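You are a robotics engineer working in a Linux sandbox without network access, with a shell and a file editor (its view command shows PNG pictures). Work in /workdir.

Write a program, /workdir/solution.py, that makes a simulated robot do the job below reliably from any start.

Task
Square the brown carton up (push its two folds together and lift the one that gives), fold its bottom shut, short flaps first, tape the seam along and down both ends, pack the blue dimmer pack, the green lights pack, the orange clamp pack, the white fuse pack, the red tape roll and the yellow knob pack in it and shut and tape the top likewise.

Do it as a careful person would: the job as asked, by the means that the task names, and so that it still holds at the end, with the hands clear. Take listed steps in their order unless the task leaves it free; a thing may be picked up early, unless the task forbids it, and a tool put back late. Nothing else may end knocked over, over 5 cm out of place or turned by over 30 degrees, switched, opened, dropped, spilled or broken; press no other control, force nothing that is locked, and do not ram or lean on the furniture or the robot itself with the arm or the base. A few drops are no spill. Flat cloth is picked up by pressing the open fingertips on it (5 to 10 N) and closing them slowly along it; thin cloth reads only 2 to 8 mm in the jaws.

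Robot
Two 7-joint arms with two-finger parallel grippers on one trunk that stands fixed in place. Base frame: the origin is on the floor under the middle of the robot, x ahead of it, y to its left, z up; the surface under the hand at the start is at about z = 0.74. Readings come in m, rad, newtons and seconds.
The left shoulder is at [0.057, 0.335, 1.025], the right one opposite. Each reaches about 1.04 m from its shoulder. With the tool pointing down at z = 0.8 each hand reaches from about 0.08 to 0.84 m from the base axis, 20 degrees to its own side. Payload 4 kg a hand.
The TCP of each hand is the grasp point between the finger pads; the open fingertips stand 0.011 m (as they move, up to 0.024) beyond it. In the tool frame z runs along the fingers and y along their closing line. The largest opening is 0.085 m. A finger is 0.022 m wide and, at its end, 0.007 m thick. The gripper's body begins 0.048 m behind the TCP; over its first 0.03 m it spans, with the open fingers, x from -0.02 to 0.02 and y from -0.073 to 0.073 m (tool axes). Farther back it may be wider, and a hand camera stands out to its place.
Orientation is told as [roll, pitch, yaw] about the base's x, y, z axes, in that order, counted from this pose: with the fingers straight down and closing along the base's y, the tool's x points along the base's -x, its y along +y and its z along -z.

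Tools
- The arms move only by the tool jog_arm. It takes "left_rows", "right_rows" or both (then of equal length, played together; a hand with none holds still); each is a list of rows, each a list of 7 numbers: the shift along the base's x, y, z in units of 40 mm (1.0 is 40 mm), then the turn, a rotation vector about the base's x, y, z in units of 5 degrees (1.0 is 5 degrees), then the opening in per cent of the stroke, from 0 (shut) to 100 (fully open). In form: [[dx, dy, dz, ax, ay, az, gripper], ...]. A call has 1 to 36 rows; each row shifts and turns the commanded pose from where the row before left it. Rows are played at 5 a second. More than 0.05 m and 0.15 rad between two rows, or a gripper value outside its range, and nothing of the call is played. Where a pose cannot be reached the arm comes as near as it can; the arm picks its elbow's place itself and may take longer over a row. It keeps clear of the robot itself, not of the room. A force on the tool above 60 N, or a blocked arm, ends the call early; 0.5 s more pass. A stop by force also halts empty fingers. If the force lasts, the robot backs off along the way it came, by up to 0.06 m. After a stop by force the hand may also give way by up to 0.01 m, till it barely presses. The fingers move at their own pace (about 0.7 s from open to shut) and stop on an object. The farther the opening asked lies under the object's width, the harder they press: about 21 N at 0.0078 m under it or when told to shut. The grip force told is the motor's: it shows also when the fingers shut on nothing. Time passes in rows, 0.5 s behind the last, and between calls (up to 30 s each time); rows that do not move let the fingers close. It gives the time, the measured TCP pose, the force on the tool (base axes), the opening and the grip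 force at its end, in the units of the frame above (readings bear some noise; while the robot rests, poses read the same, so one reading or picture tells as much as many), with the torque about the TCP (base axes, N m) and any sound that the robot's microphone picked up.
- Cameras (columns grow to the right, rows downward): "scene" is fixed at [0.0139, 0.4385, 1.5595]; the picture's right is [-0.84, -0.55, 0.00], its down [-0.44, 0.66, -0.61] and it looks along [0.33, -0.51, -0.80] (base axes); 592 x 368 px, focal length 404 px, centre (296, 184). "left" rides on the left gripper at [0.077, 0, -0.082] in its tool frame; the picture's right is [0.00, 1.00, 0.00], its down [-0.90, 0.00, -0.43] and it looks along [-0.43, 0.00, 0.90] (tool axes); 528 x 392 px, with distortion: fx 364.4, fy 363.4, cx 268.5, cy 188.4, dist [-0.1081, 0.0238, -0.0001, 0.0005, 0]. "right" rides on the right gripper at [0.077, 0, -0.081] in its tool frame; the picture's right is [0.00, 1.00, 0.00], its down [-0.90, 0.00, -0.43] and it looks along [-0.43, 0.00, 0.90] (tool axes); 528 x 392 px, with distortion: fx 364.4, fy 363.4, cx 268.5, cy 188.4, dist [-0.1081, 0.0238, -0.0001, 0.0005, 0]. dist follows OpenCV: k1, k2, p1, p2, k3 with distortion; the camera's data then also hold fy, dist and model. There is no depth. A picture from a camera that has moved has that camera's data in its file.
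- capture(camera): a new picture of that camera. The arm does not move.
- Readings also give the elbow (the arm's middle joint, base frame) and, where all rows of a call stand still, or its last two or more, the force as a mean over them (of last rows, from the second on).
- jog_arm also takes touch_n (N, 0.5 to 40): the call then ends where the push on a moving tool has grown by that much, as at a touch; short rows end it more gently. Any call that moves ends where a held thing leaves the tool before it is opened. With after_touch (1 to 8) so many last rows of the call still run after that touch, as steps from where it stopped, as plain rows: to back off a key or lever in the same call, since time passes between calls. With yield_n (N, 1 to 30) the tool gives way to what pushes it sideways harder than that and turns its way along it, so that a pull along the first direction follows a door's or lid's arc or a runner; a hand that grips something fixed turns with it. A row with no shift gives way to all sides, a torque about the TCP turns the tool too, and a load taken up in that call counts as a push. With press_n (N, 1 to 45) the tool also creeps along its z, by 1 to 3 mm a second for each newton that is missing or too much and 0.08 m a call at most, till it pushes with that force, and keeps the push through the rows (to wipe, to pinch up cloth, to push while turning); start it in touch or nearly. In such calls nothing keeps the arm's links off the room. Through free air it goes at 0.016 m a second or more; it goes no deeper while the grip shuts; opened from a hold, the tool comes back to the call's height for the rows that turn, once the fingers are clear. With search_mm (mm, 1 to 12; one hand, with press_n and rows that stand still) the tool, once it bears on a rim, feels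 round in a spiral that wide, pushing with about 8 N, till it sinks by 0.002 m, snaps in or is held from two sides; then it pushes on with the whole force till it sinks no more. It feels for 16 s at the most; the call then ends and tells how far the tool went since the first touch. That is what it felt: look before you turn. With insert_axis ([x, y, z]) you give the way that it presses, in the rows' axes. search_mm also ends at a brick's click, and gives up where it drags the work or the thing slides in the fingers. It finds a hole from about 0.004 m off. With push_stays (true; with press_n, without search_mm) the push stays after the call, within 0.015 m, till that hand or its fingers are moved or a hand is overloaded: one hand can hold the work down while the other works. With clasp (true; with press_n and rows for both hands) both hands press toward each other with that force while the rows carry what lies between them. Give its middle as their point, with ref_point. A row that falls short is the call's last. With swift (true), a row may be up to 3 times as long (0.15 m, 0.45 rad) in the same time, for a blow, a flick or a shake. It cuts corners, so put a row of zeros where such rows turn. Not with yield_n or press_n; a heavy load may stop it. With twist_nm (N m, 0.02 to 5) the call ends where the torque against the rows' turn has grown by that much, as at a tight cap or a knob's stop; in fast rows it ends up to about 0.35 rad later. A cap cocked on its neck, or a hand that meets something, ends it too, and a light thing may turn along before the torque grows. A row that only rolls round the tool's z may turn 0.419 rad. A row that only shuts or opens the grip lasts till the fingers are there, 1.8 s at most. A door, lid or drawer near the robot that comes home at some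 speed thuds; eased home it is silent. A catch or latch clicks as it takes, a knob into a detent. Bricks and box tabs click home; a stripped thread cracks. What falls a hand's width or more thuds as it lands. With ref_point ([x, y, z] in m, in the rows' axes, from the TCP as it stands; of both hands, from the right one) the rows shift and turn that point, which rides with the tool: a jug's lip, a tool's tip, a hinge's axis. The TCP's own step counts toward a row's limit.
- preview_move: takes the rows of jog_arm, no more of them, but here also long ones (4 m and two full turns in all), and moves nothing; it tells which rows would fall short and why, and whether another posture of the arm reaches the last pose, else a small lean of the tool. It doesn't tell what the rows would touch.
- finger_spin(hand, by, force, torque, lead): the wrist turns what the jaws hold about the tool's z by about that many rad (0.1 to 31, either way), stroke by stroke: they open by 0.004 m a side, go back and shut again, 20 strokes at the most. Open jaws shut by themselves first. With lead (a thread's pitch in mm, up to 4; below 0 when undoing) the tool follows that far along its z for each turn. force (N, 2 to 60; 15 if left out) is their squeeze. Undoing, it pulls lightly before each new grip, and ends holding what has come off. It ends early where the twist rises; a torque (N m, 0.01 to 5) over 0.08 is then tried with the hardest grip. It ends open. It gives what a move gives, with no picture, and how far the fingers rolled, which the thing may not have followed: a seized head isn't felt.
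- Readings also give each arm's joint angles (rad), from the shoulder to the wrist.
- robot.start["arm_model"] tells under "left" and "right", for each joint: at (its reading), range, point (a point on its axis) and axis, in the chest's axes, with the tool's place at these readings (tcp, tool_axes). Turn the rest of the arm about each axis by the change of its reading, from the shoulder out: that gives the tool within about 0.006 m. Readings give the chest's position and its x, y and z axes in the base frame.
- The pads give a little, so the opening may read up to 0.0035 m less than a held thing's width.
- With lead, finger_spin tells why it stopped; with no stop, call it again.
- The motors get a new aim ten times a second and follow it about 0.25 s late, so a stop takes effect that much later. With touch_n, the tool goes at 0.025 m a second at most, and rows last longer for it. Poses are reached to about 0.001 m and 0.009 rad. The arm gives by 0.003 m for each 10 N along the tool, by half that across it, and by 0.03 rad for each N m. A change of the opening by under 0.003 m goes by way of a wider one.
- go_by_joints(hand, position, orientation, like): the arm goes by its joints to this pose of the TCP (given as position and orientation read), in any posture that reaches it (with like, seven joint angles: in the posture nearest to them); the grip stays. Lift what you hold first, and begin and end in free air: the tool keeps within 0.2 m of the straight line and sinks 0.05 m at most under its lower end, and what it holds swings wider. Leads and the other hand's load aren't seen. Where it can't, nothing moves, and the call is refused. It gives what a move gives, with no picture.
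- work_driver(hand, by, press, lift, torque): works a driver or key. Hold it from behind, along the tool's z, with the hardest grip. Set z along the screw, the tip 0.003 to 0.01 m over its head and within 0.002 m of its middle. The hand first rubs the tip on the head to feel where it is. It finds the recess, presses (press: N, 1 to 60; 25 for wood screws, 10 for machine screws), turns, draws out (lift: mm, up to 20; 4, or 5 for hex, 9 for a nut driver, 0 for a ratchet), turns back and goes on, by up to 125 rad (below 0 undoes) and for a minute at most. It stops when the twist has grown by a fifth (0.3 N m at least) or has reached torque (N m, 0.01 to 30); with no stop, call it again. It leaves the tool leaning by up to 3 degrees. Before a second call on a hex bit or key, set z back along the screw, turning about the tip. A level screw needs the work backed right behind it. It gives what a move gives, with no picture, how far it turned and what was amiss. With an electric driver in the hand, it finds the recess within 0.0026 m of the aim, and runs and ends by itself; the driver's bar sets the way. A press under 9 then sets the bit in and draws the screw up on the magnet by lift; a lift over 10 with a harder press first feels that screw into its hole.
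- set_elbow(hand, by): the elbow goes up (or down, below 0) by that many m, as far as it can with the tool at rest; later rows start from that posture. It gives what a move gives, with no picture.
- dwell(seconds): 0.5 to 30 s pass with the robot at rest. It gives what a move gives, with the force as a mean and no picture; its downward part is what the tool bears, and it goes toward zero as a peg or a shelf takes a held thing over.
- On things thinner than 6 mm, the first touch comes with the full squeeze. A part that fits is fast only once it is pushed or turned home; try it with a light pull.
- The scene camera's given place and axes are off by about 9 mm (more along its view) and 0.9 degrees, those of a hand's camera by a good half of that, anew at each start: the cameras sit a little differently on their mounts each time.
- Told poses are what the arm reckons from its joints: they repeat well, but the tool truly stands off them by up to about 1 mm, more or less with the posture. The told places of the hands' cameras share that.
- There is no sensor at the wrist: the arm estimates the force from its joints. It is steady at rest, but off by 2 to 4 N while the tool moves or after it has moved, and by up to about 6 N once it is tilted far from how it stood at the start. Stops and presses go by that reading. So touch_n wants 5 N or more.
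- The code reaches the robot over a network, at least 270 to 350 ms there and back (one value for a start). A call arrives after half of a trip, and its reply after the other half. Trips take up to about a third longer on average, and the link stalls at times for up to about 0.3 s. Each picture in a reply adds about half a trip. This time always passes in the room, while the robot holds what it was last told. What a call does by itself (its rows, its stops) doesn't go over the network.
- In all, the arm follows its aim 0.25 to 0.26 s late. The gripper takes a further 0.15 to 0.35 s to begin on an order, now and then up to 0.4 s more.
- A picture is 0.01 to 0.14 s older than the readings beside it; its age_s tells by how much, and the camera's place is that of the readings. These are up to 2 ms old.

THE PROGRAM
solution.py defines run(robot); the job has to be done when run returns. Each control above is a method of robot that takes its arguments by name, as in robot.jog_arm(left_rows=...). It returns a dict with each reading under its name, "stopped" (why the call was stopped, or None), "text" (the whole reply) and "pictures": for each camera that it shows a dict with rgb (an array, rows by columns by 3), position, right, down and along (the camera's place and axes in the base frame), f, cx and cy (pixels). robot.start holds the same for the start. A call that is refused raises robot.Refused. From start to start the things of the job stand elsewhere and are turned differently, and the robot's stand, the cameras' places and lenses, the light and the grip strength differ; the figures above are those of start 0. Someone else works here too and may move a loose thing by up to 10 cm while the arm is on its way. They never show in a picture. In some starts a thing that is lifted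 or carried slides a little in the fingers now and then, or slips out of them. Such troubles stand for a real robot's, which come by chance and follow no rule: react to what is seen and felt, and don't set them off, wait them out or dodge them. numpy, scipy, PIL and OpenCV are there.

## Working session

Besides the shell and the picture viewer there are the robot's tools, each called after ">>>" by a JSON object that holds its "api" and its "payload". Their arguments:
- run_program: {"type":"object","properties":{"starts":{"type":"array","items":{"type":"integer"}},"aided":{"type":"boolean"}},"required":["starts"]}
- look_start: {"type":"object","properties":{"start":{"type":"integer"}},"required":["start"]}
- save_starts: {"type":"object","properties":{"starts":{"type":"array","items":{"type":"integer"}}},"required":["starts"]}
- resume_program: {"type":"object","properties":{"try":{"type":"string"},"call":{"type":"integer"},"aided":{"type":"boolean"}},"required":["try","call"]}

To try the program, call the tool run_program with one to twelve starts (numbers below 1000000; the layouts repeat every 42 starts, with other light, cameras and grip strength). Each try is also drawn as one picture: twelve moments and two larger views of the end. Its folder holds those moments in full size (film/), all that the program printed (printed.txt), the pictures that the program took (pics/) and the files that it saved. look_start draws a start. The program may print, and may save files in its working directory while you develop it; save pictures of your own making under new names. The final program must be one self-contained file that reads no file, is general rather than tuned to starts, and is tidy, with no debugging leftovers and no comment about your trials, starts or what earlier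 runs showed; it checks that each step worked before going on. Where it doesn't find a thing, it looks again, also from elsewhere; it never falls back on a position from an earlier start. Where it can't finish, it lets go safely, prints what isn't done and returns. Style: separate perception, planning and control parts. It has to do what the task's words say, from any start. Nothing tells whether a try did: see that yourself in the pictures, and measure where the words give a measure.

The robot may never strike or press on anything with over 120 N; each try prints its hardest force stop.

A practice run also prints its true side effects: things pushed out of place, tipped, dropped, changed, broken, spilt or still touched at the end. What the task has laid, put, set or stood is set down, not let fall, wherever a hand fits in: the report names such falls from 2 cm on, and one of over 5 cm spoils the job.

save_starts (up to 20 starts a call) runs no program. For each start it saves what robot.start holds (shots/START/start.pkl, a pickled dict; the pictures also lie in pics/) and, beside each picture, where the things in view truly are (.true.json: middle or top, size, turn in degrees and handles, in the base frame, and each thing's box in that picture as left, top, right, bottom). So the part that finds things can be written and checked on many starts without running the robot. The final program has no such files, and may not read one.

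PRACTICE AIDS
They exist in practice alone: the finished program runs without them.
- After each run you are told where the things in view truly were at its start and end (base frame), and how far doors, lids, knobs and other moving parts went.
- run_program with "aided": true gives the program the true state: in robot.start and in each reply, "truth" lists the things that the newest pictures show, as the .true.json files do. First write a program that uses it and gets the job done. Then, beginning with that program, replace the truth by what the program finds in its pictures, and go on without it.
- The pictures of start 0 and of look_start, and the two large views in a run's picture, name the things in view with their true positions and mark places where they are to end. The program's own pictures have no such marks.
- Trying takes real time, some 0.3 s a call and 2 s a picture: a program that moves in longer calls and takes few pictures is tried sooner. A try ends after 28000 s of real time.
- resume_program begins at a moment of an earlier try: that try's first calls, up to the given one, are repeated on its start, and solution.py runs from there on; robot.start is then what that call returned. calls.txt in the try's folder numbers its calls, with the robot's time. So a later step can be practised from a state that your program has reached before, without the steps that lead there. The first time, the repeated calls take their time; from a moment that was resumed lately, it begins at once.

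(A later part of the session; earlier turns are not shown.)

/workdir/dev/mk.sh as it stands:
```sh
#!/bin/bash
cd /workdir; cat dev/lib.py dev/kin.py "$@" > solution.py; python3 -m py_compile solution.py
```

```bash
cd /workdir && ls && wc -l src/*.py && cat mk.sh final.sh && cat hook.txt last.txt resume.txt
```

```text
__pycache__
ck
dd.sh
dev
dig.sh
drop.txt
dry.sh
dryall.sh
final.sh
hook.txt
last.txt
mk.sh
old
pics
resume.txt
runs
shots
show.sh
solution.py
src
start0
tmp
   231 src/a_geometry.py
   391 src/b_planning.py
   333 src/c_moves.py
   197 src/d_control.py
   163 src/e1_pictures.py
   265 src/e2_models.py
   104 src/e3_seeing.py
   678 src/f_steps.py
   108 src/z_debug.py
  2470 total
#!/bin/bash
# builds the development solution
cd /workdir; cat src/[a-d]_*.py src/e[0-9]_*.py src/f_steps.py dev/stub.py src/z_debug.py $1 > solution.py; python3 -m py_compile solution.py
#!/bin/bash
# builds the final solution
cd /workdir; cat src/[a-d]_*.py src/e[0-9]_*.py src/f_steps.py | grep -vE "^\s*(say|report)\(" > tmp/final.py
cp tmp/final.py ${1:-solution.py}; python3 -m py_compile tmp/final.py; grep -nE "\bsay\(|report\(|SPY|traceback" tmp/final.py; wc -l tmp/final.py
def peek(tag):
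    SPY.capture(camera='left')
    say('PEEK', tag, ' '.join(f"{''.join(w[0] for w in n.split()[2:])}={x['now']:.1f}" for n, x in sorted(TRUTH.items()) if n.startswith('brown') and 'now' in x and x['at'] >= SPY.n and 'top' not in n), error(JOB[0].carton, JOB[0].box, true_pose(JOB[0].carton, JOB[0].box))); report(JOB[0].arms)
globals()['peek'] = peek
def psf(self):
    arms = self.arms
    self.spread_long_flaps()
    ways = self.reach_for(self.carton, lambda pose: placed(short_flaps(self.shape, not self.carton.shut), pose), ('carton',), 0)
    arms.follow(ways, 'beside').play()
    arms.follow(ways, 'start').play(touch_n=12); peek('start')
    arms.follow(ways, 'fold', 0.07).pause(HANDS, 14).play(); peek('held')
    arms.follow(ways, 'back', 0.12).play(); peek('back')
Job.push_short_flaps = psf
3
/workdir/runs/064_start86/ck_3.pkl
```

```bash
cd /workdir && cat src/f_steps.py | sed -n 1,520p
```

```text
# ---------------------------------------------------------------- the steps

TRIES = 3
Loan = namedtuple('Loan', 'thing home way opening')     # a thing in a hand, where it belongs, and how to set it down there


class Workplace:
    """What is known of where the things are, and the looking and reaching that all steps share."""

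    def __init__(self, robot):
        self.room = Room()
        self.planner = Planner(robot.start, self.room)
        self.arms = Arms(robot, self.planner)
        self.flaws = dict.fromkeys(HANDS, Flaws())
        self.poses = {}
        self.carton, self.shape = FLAT, usual_shape(FLAT)
        self.sight, self.fit = None, None                   # the view in which a thing was last found, and how well
        self.spot = None                                    # where the carton is to stand while it is worked on
        self.loan = None
        self.disorder = False                               # whether a good has fallen into the carton out of its place

    @property
    def box(self):
        return self.poses['carton']

    def note(self, thing, pose, shape=None):
        self.poses[thing.name] = pose
        self.room.put(thing.name, pose @ frame(thing.middle), thing.size)
        if thing.name == 'carton':
            self.carton, self.shape = thing, usual_shape(thing) if shape is None else shape

    def free_hands(self):
        return [hand for hand in HANDS if hand not in self.arms.holding]

    def park(self, *hands):
        for hand in hands:
            self.arms.approach(parking(hand, place(self.poses.get('carton', frame()))), opening=None if hand in self.arms.holding else STROKE)

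    def approach(self, moves, touches=(), opening=None, busy=()):
        """Go to the start of a move; if there is no way, get the free hands out of the way first."""
        ways = self.arms.approach(moves, touches, opening)
        if ways is None:
            self.park(*(hand for hand in self.free_hands() if hand not in busy))
            ways = self.arms.approach(moves, touches, opening)
        if ways is None:
            raise Trouble('the arms find no way to do it')
        return ways

    # -------- looking

    def view(self, camera):
        arms = self.arms
        view = View(arms.picture(camera), self.flaws[camera])
        for hand in HANDS:
            if hand == camera:
                for corners in finger_hulls(arms.width(hand)):
                    view.hide_hull(apply(arms.pose(hand), corners))
            else:
                view.hide_balls(self.planner.chains[hand].balls(arms.joints(hand), arms.load[hand]))
        return view

    def look_down(self, point, distance, yaw, hands=HANDS):
        hand, = self.approach([viewing(h, point, distance, yaw) for h in hands if h in self.free_hands()], opening=STROKE)
        return self.view(hand)

    def look_at(self, thing, pose, hands=HANDS, attempt=0):
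        """A view from above of a thing at a pose; each further attempt is from elsewhere, and takes in more."""
        point = vec(*apply(pose, thing.middle)[:2], apply(pose, thing.corners).max(0)[2])
        distance = 0.18 + 0.7 * thing.size.max() + 0.03 * attempt
        return self.look_down(point, distance, yaw_of(pose) + 90 * (thing is FLAT) + 40 * attempt, hands)

    def find(self, thing, hands=HANDS, turn=25):
        """Look where the thing should be; what is not as expected has to be borne out by a look from elsewhere."""
        near, views = self.poses[thing.name], []
        for attempt in range(TRIES + 2):
            views = views[-1:] + [self.look_at(thing, near, hands, attempt)]
            fit = locate(thing, views, near, (0.115 + 0.03 * attempt,) * 2, min(90, turn + 15 * attempt))
            if fit:
                self.note(thing, fit.pose, fit.shape)
                if fit.seen > 0.7 and distance_of(thing, fit.pose, near) < 0.02:
                    self.sight, self.fit = views[-1], fit
                    return fit.pose
                near = fit.pose
        raise Trouble(f'the {thing.name} is not to be seen as it should be')

    def search(self, thing):
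        """Look over the table for a thing that has slipped away, from where the hand was on."""
        def look(point, distance, yaw):
            view = self.look_down(point, distance + 0.5 * thing.size.max(), yaw)
            view.hide_hull(apply(self.box, self.carton.corners))
            return view

        fall = vec(*place(self.arms.last_held)[:2], TABLE_Z)
        grid = [vec(self.room.front_x + x, self.room.wall_y + y, TABLE_Z) for x in (0.1, 0.28) for y in np.arange(0.12, 1.0, 0.17)]
        spots = [fall] + sorted(grid, key=lambda spot: norm(spot - fall))[:7]
        for spot in (spot for spot in spots if outside(self.carton, self.box, spot) > 0.02):
            with contextlib.suppress(Trouble):
                fit = locate_fallen(thing, [look(spot, 0.3, 90)], spot, 0.15)
                if fit:
                    spot = apply(fit.pose, thing.middle)
                    away = unit((spot - place(self.box)) * (1, 1, 0))
                    views = [look(spot + rz(a) @ away * 0.07, 0.22, atan2(away[1], away[0]) + a) for a in (60, -60)]
                    fit = locate_fallen(thing, views, spot, 0.03)
                if fit:
                    self.note(thing, fit.pose)
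                    return fit.pose
        raise Trouble(f'the {thing.name} has slipped away and is not to be found')

    def reach_for(self, thing, moves, touches, opening, hands=HANDS):
        """Go to the start of the move that `moves` lays out for the thing's pose, and see that it is still there."""
        exact = tolerance = 0.011 if isinstance(thing, Carton) else 0.006
        for _ in range(TRIES + 1):
            pose = self.poses[thing.name]
            ways = self.approach(moves(pose), touches, opening)
            views = [self.view(hand) for hand in ways if hand in self.free_hands()]
            moved = moved_by(thing, views, pose, self.shape if thing.name == 'carton' else ())
            if moved <= tolerance:
                return ways
            if distance_of(thing, self.find(thing, hands), pose) < 0.7 * exact:
                tolerance = moved + exact       # it only seemed so from close by
        raise Trouble(f'the {thing.name} does not stay in its place')

    def survey(self):
        """Look over the table from many sides, which also tells the flaws of the hands' cameras; note what stands on it."""
        views = {hand: [] for hand in HANDS}

        def look(**sights):
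            moves = {hand: surveying((x, y, TABLE_Z), yaw, pitch) for hand, (x, y, yaw, pitch) in sights.items()}
            both = self.arms.approach(moves, opening=STROKE)
            for hand in moves:
                if both or self.arms.approach({hand: moves[hand]}, opening=STROKE):
                    views[hand].append(self.view(hand))

        def find_table(calibrated=False):
            for hand in HANDS:
                self.flaws[hand] = Flaws(mount_error(views[hand]) if calibrated else np.eye(4), white_of(hand, views[hand]))
                for view in views[hand]:
                    view.allow_for(self.flaws[hand])
            seen = views['left'] + views['right']
            front = table_front(seen)
            end = front and table_end(seen, front)
            if end:
                self.room.front_x, self.room.wall_y = front, end + 0.02
            return bool(end)

        for ahead in (0.0, 0.12, 0.24):
            look(left=(0.4 + ahead, 0.06, 0, 0), right=(0.4 + ahead, -0.37, 0, 0))
            look(left=(0.32 + ahead, 0.06, 180, 10), right=(0.38 + ahead, -0.7, -90, -18))
            look(right=(0.32 + ahead, -0.42, 180, 10))
            if find_table():
                break
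        else:
            raise Trouble("the table's corner is not to be seen")
        for yaw, pitch in ((90, 0), (180, 10), (-90, 0), (0, -20)):
            x, y = self.room.front_x + 0.2, self.room.wall_y
            look(left=(x, y + 0.83, yaw, pitch), right=(x, y + 0.36, -yaw, pitch))
        find_table(calibrated=True)
        self.find_things(views['left'][-5:], views['right'][-5:])

    def find_things(self, left, right):
        """Go through the views of each side for what stands there; what they don't show gets a look of its own."""
        def spot(thing, views, near, reach, turn):
            fit = locate(thing, views, near, reach, turn)
            self.note(thing, fit.pose if fit else near)
            return fit.pose if fit else self.find(thing, turn=turn)

        x, y = self.room.front_x, self.room.wall_y
        self.room.put('clutter', frame((x + 0.45, y + 1.2, TABLE_Z)), (0.34, 0.44, 0.18))
        leaflet = spot(LEAFLET, left + right, stand(x + 0.36, y + 0.53, 0, LEAFLET), (0.1, 0.15), 20)
        self.room.put(LEAFLET.name, leaflet @ frame(R=ry(LEAN)) @ frame((0.06, 0, 0.14)), (0.12, 0.44, 0.34))
        spot(FLAT, left + right, stand(x + 0.18, y + 0.62, 0, FLAT), (0.12, 0.2), 40)
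        spot(GUN, right, stand(x + 0.35, y + 0.2, 0, GUN), (0.15, 0.17), 45)
        board = spot(GOODS_BOARD, left, stand(x + 0.18, y + 0.87, 45, GOODS_BOARD), (0.13, 0.17), 90)
        for good in GOODS:
            spot(good, left, stand(*place(board)[:2], 0, good, TABLE_Z + BOARD), (0.17, 0.17), 90)

    # -------- choosing where to work

    def clearance(self, thing, pose):
        """Cost of the thing standing so near to other things, or to the table's edge."""
        points = apply(pose, thing.low + thing.size * np.array(list(itertools.product(np.linspace(0, 1, 5), repeat=3))))
        gap = self.room.gap(np.column_stack([points, np.zeros(len(points))]), ('table', 'carton')).min()
        return shortfall(gap, 0.04, 0.008, 0.03) + shortfall(points[:, 0].min() - self.room.front_x, 0.025, -0.01, 0.03)

    def easiest(self, thing, spots, costs, count=1):
        """The best spots for the carton: `costs` yields, part by part, the cost of the work at a spot."""
        best = []
        for pose in spots:
            total, bound = self.clearance(thing, pose), best[-1][0] if len(best) == count else BARRED
            for cost in costs(pose) if total < bound else ():
                total += cost
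                if total >= bound:
                    break
            if total < bound:
                best = sorted(best + [(total, pose)], key=lambda pair: pair[0])[:count]
        if not best:
            raise Trouble('there is no room on the table that the arms reach')
        return [pose for _, pose in best]

    def spots(self, thing, yaws):
        xs = self.room.front_x + np.arange(0.1, 0.3, 0.02)
        ys = self.room.wall_y + np.arange(0.38, 0.72, 0.025)
        return [stand(x, y, yaw, thing) for x in xs for y in ys for yaw in yaws]

    def station(self, thing):
        """Where the carton is best shut and taped."""
        tape = taping()
        moves = [short_flaps(self.shape, thing is TUBE), straddling(), steadying(), long_flaps(self.shape),
                 reaching_sides() if thing is TUBE else keeping_short_flaps()]

        def costs(pose):
            if thing is OPEN:
                yield max(shortfall(outside(thing, pose, place(self.poses[good.name])), 0.11, 0.05, 0.04) for good in GOODS)
            yield 2 * self.planner.ease_of(placed(tape, pose), ('carton', 'tape gun'), GUN_LOAD)
            for move in moves:
                yield self.planner.ease_of(placed(move, pose), ('carton',))

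        def tape_cost(pose):
            return self.planner.rate_pair(placed(starting_tape(), pose), ('carton', 'tape gun'), {'left': NO_LOAD, 'right': GUN_LOAD})

        return min(self.easiest(thing, self.spots(thing, range(0, 71, 5)), costs, 12), key=lambda pose: sum(costs(pose)) + tape_cost(pose))

    # -------- holding things, and mishaps

    def grip(self, ways, width, opening=0):
        """Come down round a thing from above, and shut the fingers on it."""
        hand, = ways
        self.arms.follow(ways, 'above').play()
        if self.arms.follow(ways, 'grip', 0.05).play(touch_n=12):
            raise Trouble('the fingers meet something on their way down')
        self.arms.grasp(hand, width, opening)
        report(self.arms, 'gripped')

    def slipped(self, thing):
        """Whether the thing was taken up, and has not been seen to its place since."""
        return self.loan is not None and self.loan.thing is thing

    def put_back(self):
        """Set what a hand holds down where it belongs."""
        arms = self.arms
        for hand in list(arms.holding):
            thing, home, way, opening = self.loan
            ways = self.approach({hand: [way]}, ('table', thing.name, *AMONG_GOODS))
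            arms.follow(ways, 'above', 0.12).follow(ways, 'lower', 0.04)
            arms.release(hand, opening)
            arms.follow(ways, 'clear').play()
            self.note(thing, home)
            self.loan = None

    def recover(self):
        self.arms.draw_back()
        with contextlib.suppress(Lost):
            self.put_back()

    def give_up(self):
        """Leave the hands empty and clear; what can't be put back is lowered till it rests."""
        with contextlib.suppress(Trouble):
            self.recover()
        with contextlib.suppress(Trouble):
            for hand in list(self.arms.holding):
                aim = self.arms.aim[hand]
                self.arms.move({hand: raised(aim, TABLE_Z - place(aim)[2])}, 0.05, touch_n=8)
                self.arms.release(hand, STROKE)
                self.arms.draw_back()
            self.park(*HANDS)

    @contextlib.contextmanager
    def changing(self, thing, goal, check=None):
        """Round a move that is to leave the carton as `thing` at `goal`; afterwards, see that it has."""
        def unlike_before():
            rival = locate(before, [self.sight], was, (0.115, 0.115), 25)
            if rival and rival.edges > self.fit.edges + 0.05:
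                raise Trouble('the carton is still as it was')

        before, was = self.carton, self.box
        try:
            yield
        except Trouble as trouble:
            print(f'A move was cut short: {trouble}.')
            self.recover()
        self.note(thing, goal)
        try:
            self.find(thing)
            (check or unlike_before)()
        except Trouble:
            self.note(before, was)
            raise


class Job(Workplace):
    """The steps of the job. Each sees to it that it worked, and can be taken up again after a mishap."""

    # -------- squaring and moving the carton

    def lay_ready(self):
        """Slide the flat carton to where there is room to square it."""
        move = squaring()
        for _ in range(TRIES):
            flat = self.find(FLAT)
            spots = [flat] + [stand(self.room.front_x + x, self.room.wall_y + y, 0, FLAT)
                              for x in np.arange(0.12, 0.22, 0.015) for y in np.arange(0.55, 0.68, 0.015)]

            def costs(pose):
                yield self.clearance(LYING, pose @ SQUARED) + (0 if pose is flat else 0.6) + abs(yaw_of(pose)) / 12
                yield self.planner.ease_of(placed(move, pose), ('carton', 'table'))

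            goal, = self.easiest(FLAT, spots, costs)
            if offset(goal, flat) < 0.012:
                return
            ways = self.reach_for(FLAT, lambda pose: dragging(pose, goal), ('carton', 'table'), STROKE)
            self.arms.follow(ways, 'above').follow(ways, 'press', 0.04).play()
            report(self.arms, 'pressed')
            self.arms.follow(ways, 'drag', 0.08, 0.3).pause(ways, 1).follow(ways, 'clear', 0.15).play()
            self.note(FLAT, goal)
        raise Trouble('the flat carton does not slide into place')

    def push_folds(self):
        """Push the folds together, at another height if need be, till the force tells that one gives."""
        arms = self.arms
        for higher in (0, 0.0015, -0.0015, 0.003):
            self.lay_ready()
            ways = self.reach_for(FLAT, lambda pose: placed(squaring(higher), pose), ('carton', 'table'),
                                  {'left': CLASP_OPENING, 'right': STROKE})
            across = self.box[:3, 1]
            arms.follow(ways, 'above').follow(ways, 'down', 0.06).play()
            report(arms, 'down')
            idle = arms.squeeze(across)
            arms.follow(ways, 'push', 0.03).play()
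            report(arms, 'push')
            arms.follow(ways, 'open', 0.03).play()
            report(arms, 'open')
            if 3 < arms.squeeze(across) - idle < 28:
                return ways
            arms.move({h: shifted(arms.aim[h], across * 0.04 * SIDE[h]) for h in HANDS}, 0.06)
            arms.follow(ways, 'hover').play()
        raise Trouble('its fold does not rise')

    def square_up(self):
        ways = self.push_folds()
        with self.changing(LYING, self.box @ SQUARED):
            self.arms.follow(ways, 'rise', 0.07).follow(ways, 'level', 0.05, 0.5).follow(ways, 'leave')
            self.arms.follow(ways, 'over', 0.07).pause(HANDS, 10).follow(ways, 'back', 0.1).play()

    def carry(self, moves, thing):
        """Do a two-handed carry, after which the carton should be `thing`."""
        arms = self.arms
        ways = self.reach_for(self.carton, moves, ('carton',), CLASP_OPENING)
        with self.changing(thing, ways['left'].goal):
            arms.follow(ways, 'near').follow(ways, 'clasp', 0.05).play()
            report(arms, 'clasped')
            arms.follow(ways, 'course', 0.12, 0.5).follow(ways, 'land', 0.04).play()
            report(arms, 'landed')
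            arms.follow(ways, 'part', 0.05).follow(ways, 'clear').play()

    def stand_up(self):
        station = self.station(TUBE)

        def costs(pose):
            yield 3 * norm(place(pose) - place(station)) + 3 * norm(place(pose) - place(self.box))
            yield self.planner.ease_of(standing_up(self.box, pose), ('carton',))

        if self.carton is LYING:
            goals = self.easiest(TUBE, self.spots(TUBE, (85,)), costs, 3)
            self.carry(lambda pose: [standing_up(pose, goal) for goal in goals], TUBE)
        self.swing_to(station)

    def turn_over(self):
        def costs(pose):
            yield 3 * norm(place(pose) - place(self.box)) + self.clearance(TUBE, pose @ frame(R=ry(90)))
            yield self.planner.ease_of(turning_over(self.box, pose), ('carton',))

        if self.carton is BOTTOM_TAPED:
            middles = self.easiest(BOTTOM_TAPED, self.spots(BOTTOM_TAPED, (-20, -5, 10, 25)), costs, 3)
            self.carry(lambda pose: [turning_over(pose, middle) for middle in middles], OPEN)
        self.swing_to(self.station(OPEN))
        self.spread_long_flaps()

    def swing_to(self, goal):
        arms, lift, self.spot = self.arms, 0.01 if self.carton.shut else 0.03, goal
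        for _ in range(TRIES):
            ways = self.reach_for(self.carton, lambda pose: swinging(pose, goal, lift), ('carton',), 0.045)
            hand, = ways
            arms.follow(ways, 'pinch', 0.1).play()
            try:
                arms.grasp(hand, CARD)
                report(arms, 'pinched')
                arms.follow(ways, 'lift', 0.05).follow(ways, 'course', 0.1, 0.5).follow(ways, 'land', 0.05).play()
                self.note(self.carton, goal)
            finally:
                arms.release(hand, 0.04)
            arms.follow(ways, 'clear').play()
            if offset(self.find(self.carton), goal) < 0.03:
                return
        raise Trouble('the carton does not come to where it can be shut')

    # -------- the flaps

    def look_at_carton(self, state):
        self.note(state, self.box)
        self.park('right')
        self.find(state, ('left',))

    def spread_long_flaps(self):
        ways = self.reach_for(self.carton, lambda pose: placed(spreading(self.shape), pose), ('carton',), 0)
        self.arms.follow(ways, 'inside', 0.1).follow(ways, 'spread', 0.06).pause(HANDS, 3).play()
        report(self.arms, 'spread')
        self.arms.follow(ways, 'back', 0.12).play()
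        self.look_at_carton(self.carton)

    def fold(self, state, push):
        """Push flaps in, again if need be, till the carton is seen in the state wanted."""
        for _ in range(TRIES):
            if not self.carton.long and offset(self.box, self.spot) > 0.07:     # it has been shoved
                self.swing_to(self.spot)
            push()
            self.look_at_carton(state)
            if (self.shape - usual_shape(state))[1:].min() > -22:
                return
        raise Trouble('its flaps do not stay folded')

    def push_short_flaps(self):
        """Both hands push at once, so that the light carton stays where it is."""
        arms, caught = self.arms, False
        for _ in range(TRIES):
            if caught or self.shape[2::2].max() > -3:
                self.spread_long_flaps()
            ways = self.reach_for(self.carton, lambda pose: placed(short_flaps(self.shape, not self.carton.shut), pose), ('carton',), 0)
            arms.follow(ways, 'beside').play()
            caught = arms.follow(ways, 'start').play(touch_n=12)
            report(arms, 'start')
            if not caught:
                arms.follow(ways, 'fold', 0.07).pause(HANDS, 20).follow(ways, 'back', 0.12).play()
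                return
            arms.follow(ways, 'beside', 0.06).follow(ways, 'hover').play()
        raise Trouble('its short flaps catch on the long ones')

    def push_flaps(self, ways):
        return self.arms.follow(ways, 'beside').follow(ways, 'start', 0.07).follow(ways, 'fold', 0.07)

    def push_long_bottom_flaps(self):
        ways = self.reach_for(self.carton, lambda pose: placed(long_flaps(self.shape), pose), ('carton',), 0)
        self.push_flaps(ways).pause(HANDS, 10).follow(ways, 'back', 0.12).play()

    def push_long_top_flaps(self):
        """The left hand keeps the short flaps down till the first long one lies on them."""
        arms = self.arms
        keep = self.reach_for(self.carton, lambda pose: placed(keeping_short_flaps(), pose), ('carton',), STROKE, ('left',))
        arms.follow(keep, 'press', 0.08).play()
        report(arms, 'kept')
        right = self.approach(placed(long_flaps(self.shape, ('right',)), self.box), ('carton',), 0, busy=keep)
        self.push_flaps(right).follow(keep, 'hover', 0.15).play()
        left = self.approach(placed(long_flaps(self.shape, ('left',)), self.box), ('carton',), 0, busy=right)
        self.push_flaps(left).pause(left, 10).play()
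        report(arms, 'long')
        arms.follow({**left, **right}, 'back', 0.12).play()

    # -------- the tape

    def take_gun(self):
        """If the gun has slipped away before, it is still to go back where it lay at first."""
        arms = self.arms
        if self.slipped(GUN):
            self.search(GUN)
        else:
            self.find(GUN, ('right',))
        ways = self.reach_for(GUN, lambda pose: placed(taking_gun(), pose), ('tape gun', 'table'), GUN_OPENING, ('right',))
        self.grip(ways, HANDLE, HANDLE - 0.0035)
        home = self.loan.home if self.slipped(GUN) else self.poses[GUN.name]
        self.loan = Loan(GUN, home, laying_gun().at(home), GUN_OPENING)
        arms.follow(ways, 'swivel', 0.05).play()
        arms.grasp('right', HANDLE)
        arms.follow(ways, 'lift', 0.1).play()
        report(arms, 'lifted')
        self.room.drop(GUN.name)
        arms.load['right'] = GUN_LOAD

    def press_on(self, goal, inward, lag):
        """Move the gun to `goal`, and on till its roller lags so far behind its aim. Returns the extra shift."""
        extra = 0.0
        for _ in range(TRIES):
            self.arms.move({'right': shifted(goal, inward * extra)}, 0.03)
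            missing = lag - self.arms.lag('right', place(inverse(GUN_GRIP))) @ inward
            say('lag', round(lag - missing, 4), round(extra, 4))
            if abs(missing) < 0.0015:
                break
            extra = np.clip(extra + missing, -0.006, 0.012)
        return frame(inward * extra)

    def run_tape(self, hold, gun):
        """The left hand holds the flaps down ahead of the gun at first, and steadies the carton behind it later."""
        arms, box = self.arms, self.box
        along, across = box[:3, 0], box[:3, 1]
        middle, near = gun.then
        arms.move({'left': hold['press'][0]}, 0.06)
        report(arms, 'straddled')
        arms.move({'right': gun['beside']}, 0.08)
        arms.heard.clear()
        extra = self.press_on(gun['press'][0], -along, 0.0095)
        report(arms, 'far')
        arms.add({'right': extra @ gun['leg']}, 0.04).add({'right': extra @ gun['corner']}, 0.03).move({'right': gun['along']}, 0.05)
        report(arms, 'half')
        arms.add({'left': [raised(arms.aim['left'], 0.035), shifted(raised(arms.aim['left'], 0.06), across * 0.18)]}, 0.15)
        arms.set_elbow_for('right', middle, ('carton',))
        arms.move({'right': middle['along']}, 0.05, 0.3)
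        report(arms, 'along')
        arms.set_elbow_for('right', near, ('carton',))
        steady = self.approach(placed(steadying(), box), ('carton',), HOLD_OPENING)
        arms.follow(steady, 'press', 0.05).play()
        report(arms, 'steadied')
        arms.move({'right': near['corner']}, 0.03)
        extra = self.press_on(near['press'][0], along, 0.006)
        report(arms, 'near')
        arms.move({'right': extra @ near['leg']}, 0.03)
        report(arms, 'leg')
        say('HEARD', ''.join(sound[0] for sound in arms.heard))
        arms.heard.clear()
        for pose in near['cut']:
            if 'snap' not in arms.heard:
```

```bash
cd /workdir && sed -n 520,680p src/f_steps.py
```

```text
            if 'snap' not in arms.heard:
                arms.move({'right': extra @ pose}, 0.03, 0.2)
                report(arms, 'cut')
        arms.add({'right': near['leave']}, 0.06).follow(steady, 'hover', 0.1).play()
        say('HEARD', arms.heard)

    def tape(self, thing):
        self.take_gun()
        ways = self.reach_for(self.carton, lambda pose: placed(starting_tape(), pose), ('carton',), {'left': STRADDLE_OPENING, 'right': 0})
        with self.changing(thing, self.box, self.check_tape):
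            self.run_tape(ways['left'], ways['right'])
            self.note(thing, self.box)
            self.park('left')
            self.put_back()

    def fetch_gun_back(self):
        """Only needed if the gun has slipped from the hand."""
        if self.slipped(GUN):
            self.take_gun()
            self.put_back()

    def check_tape(self):
        """The tape has to lie along the seam, and down each end that a hand's camera can get a view of."""
        if seam_taped(self.sight, self.box) < 0.7 and seam_taped(self.look_at(self.carton, self.box, attempt=2), self.box) < 0.7:
            raise Trouble('the tape does not lie along the seam')
        for end in (1, -1):
            point, out = apply(self.box, (end * END, 0, RIM - 0.02)), self.box[:3, 0] * end
            for hand in self.arms.approach([viewing(h, point, 0.24, yaw_of(self.box) + 90, out) for h in HANDS], opening=STROKE) or ():
                if leg_length(self.view(hand), self.box, end) < 0.03:
                    raise Trouble('the tape does not run down both ends')

    # -------- the goods

    def take(self, good):
        """Take a good and bring it over its place in the carton. Returns the hand's way on from there."""
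        def moves(pose):
            ways = packing(good, pose, self.box)
            for way in ways:
                way.cost += self.planner.squeeze([way[stage][0] for stage in ('hover', 'grip')], ('table', *AMONG_GOODS))
            return [{hand: ways} for hand in HANDS]

        arms, width = self.arms, good.size[1]
        ways = self.reach_for(good, moves, ('carton', *AMONG_GOODS), width + 0.024)
        (hand, way), = ways.items()
        self.grip(ways, width)
        self.loan = Loan(good, self.poses[good.name], setting_down(way['grip']), width + 0.024)
        arms.follow(ways, 'lift', 0.15).follow(ways, 'up').follow(ways, 'over').play()
        view = self.view(hand)
        view.hide_hull(apply(arms.pose(hand) @ inverse(good_grip(good)), 1.15 * good.corners))
        if moved_by(OPEN, [view], self.box, self.shape) > 0.02:
            self.park(hand)
            ways = self.approach({hand: putting(good, self.find(OPEN), good.along)}, ('carton',))
        return ways

    def lower(self, good, ways):
        """Lower a good on to its place; among goods in disorder, till it rests. Returns whether it got low enough."""
        arms, ((hand, way),) = self.arms, ways.items()
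        depth, spare = (good.base, HEADROOM - good.base - good.size[2]) if self.disorder else (0, 0.015)
        arms.move({hand: raised(way['put'][0], -depth)}, 0.05, touch_n=10)
        report(arms, 'put')
        if place(arms.pose(hand))[2] - place(way['put'][0])[2] < spare:
            return True
        arms.follow(ways, 'over', 0.1).play()
        return False

    def pack(self, good):
        arms = self.arms
        if not (self.slipped(good) and self.retrieve(good)):
            ways, along = self.take(good), good.along
            hand, = ways
            others = [x for x in (-along, 0, 0.035, -0.035) if abs(x - along) > 0.02] * self.disorder
            with contextlib.suppress(Lost):
                while not self.lower(good, ways):
                    if not others:
                        raise Trouble('something is in its way in the carton')
                    along = others.pop(0)
                    ways = self.approach({hand: putting(good, self.box, along)}, ('carton',))
            arms.release(hand, good.size[1] + 0.01)
            arms.follow(ways, 'clear', 0.15).play()
            slot = self.box @ good.slot(along)
            if not (lies_at(good, self.view(hand), slot) or lies_at(good, self.look_at(OPEN, self.box), slot)):
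                raise Trouble('it is not to be seen in its place in the carton')
        self.room.drop(good.name)
        self.loan = None

    def retrieve(self, good):
        """Returns whether a good that has slipped away lies in the carton; if not, it is brought back to its own place."""
        arms, home = self.arms, self.loan.home
        self.room.drop(good.name)
        self.find(OPEN)
        if shows_inside(good, self.sight, self.box):
            self.disorder |= not lies_at(good, self.sight, self.box @ good.slot(good.along))
            return True
        pose = self.search(good)
        if pose[2, 2] < 0.9999 or offset(pose, home, 0) > 0.02:
            self.fetch(good, home)
        return False

    def fetch(self, good, home):
        def moves(pose):
            ways = fetching(good, pose, home)
            return [{hand: sorted(ways, key=lambda way: self.planner.ease(hand, way, NO_LOAD, touches))[:10]} for hand in HANDS]

        arms, touches = self.arms, (good.name, GOODS_BOARD.name)
        ways = self.reach_for(good, moves, touches, STROKE)
        (hand, way), = ways.items()
        width = np.abs(way['grip'][0][:3, 1] @ self.poses[good.name][:3, :3]) @ good.size
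        arms.opening[hand] = min(STROKE, width + 0.024)
        self.loan = Loan(good, home, setting_down(way['put']), arms.opening[hand])
        self.grip(ways, width)
        arms.follow(ways, 'up').follow(ways, 'over').follow(ways, 'put', 0.04)
        arms.release(hand, self.loan.opening)
        arms.follow(ways, 'clear').play()
        self.note(good, home)
        self.find(good)

    # -------- the whole job

    def steps(self):
        step = functools.partial
        return [('find the things', self.survey),
                ('square the carton up', self.square_up),
                ('stand it bottom up', self.stand_up),
                ('fold the short bottom flaps', step(self.fold, BOTTOM_BEGUN, self.push_short_flaps)),
                ('fold the long bottom flaps', step(self.fold, BOTTOM_FOLDED, self.push_long_bottom_flaps)),
                ('tape the bottom', step(self.tape, BOTTOM_TAPED)),
                ('put the tape gun aside', self.fetch_gun_back),
                ('turn the carton over', self.turn_over),
                *((f'pack the {good.name}', step(self.pack, good)) for good in GOODS),
                ('fold the short top flaps', step(self.fold, TOP_BEGUN, self.push_short_flaps)),
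                ('fold the long top flaps', step(self.fold, TOP_FOLDED, self.push_long_top_flaps)),
                ('tape the top', step(self.tape, TOP_TAPED)),
                ('put the tape gun back', self.fetch_gun_back),
                ('take the hands away', step(self.park, *HANDS))]

    def do(self, name, step):
        """Do a step; after a mishap, take it up again."""
        for _ in range(TRIES + 1):
            try:
                return step()
            except Trouble as trouble:
                print(f'Trying again to {name}: {trouble}.')
                say('TROUBLE', [f.name for f in traceback.extract_tb(trouble.__traceback__)][1:])
                report(self.arms)
                self.recover()
        return step()


def run(robot):
    job = Job(robot)
    steps = job.steps()
    for i, (name, step) in enumerate(steps):
        try:
            job.do(name, step)
        except (Trouble, robot.Refused) as trouble:
            job.give_up()
            print(f'Could not {name}: {trouble}. Not done: {"; ".join(name for name, _ in steps[i:])}.')
            return
    print('The carton is packed, shut and taped.')
```

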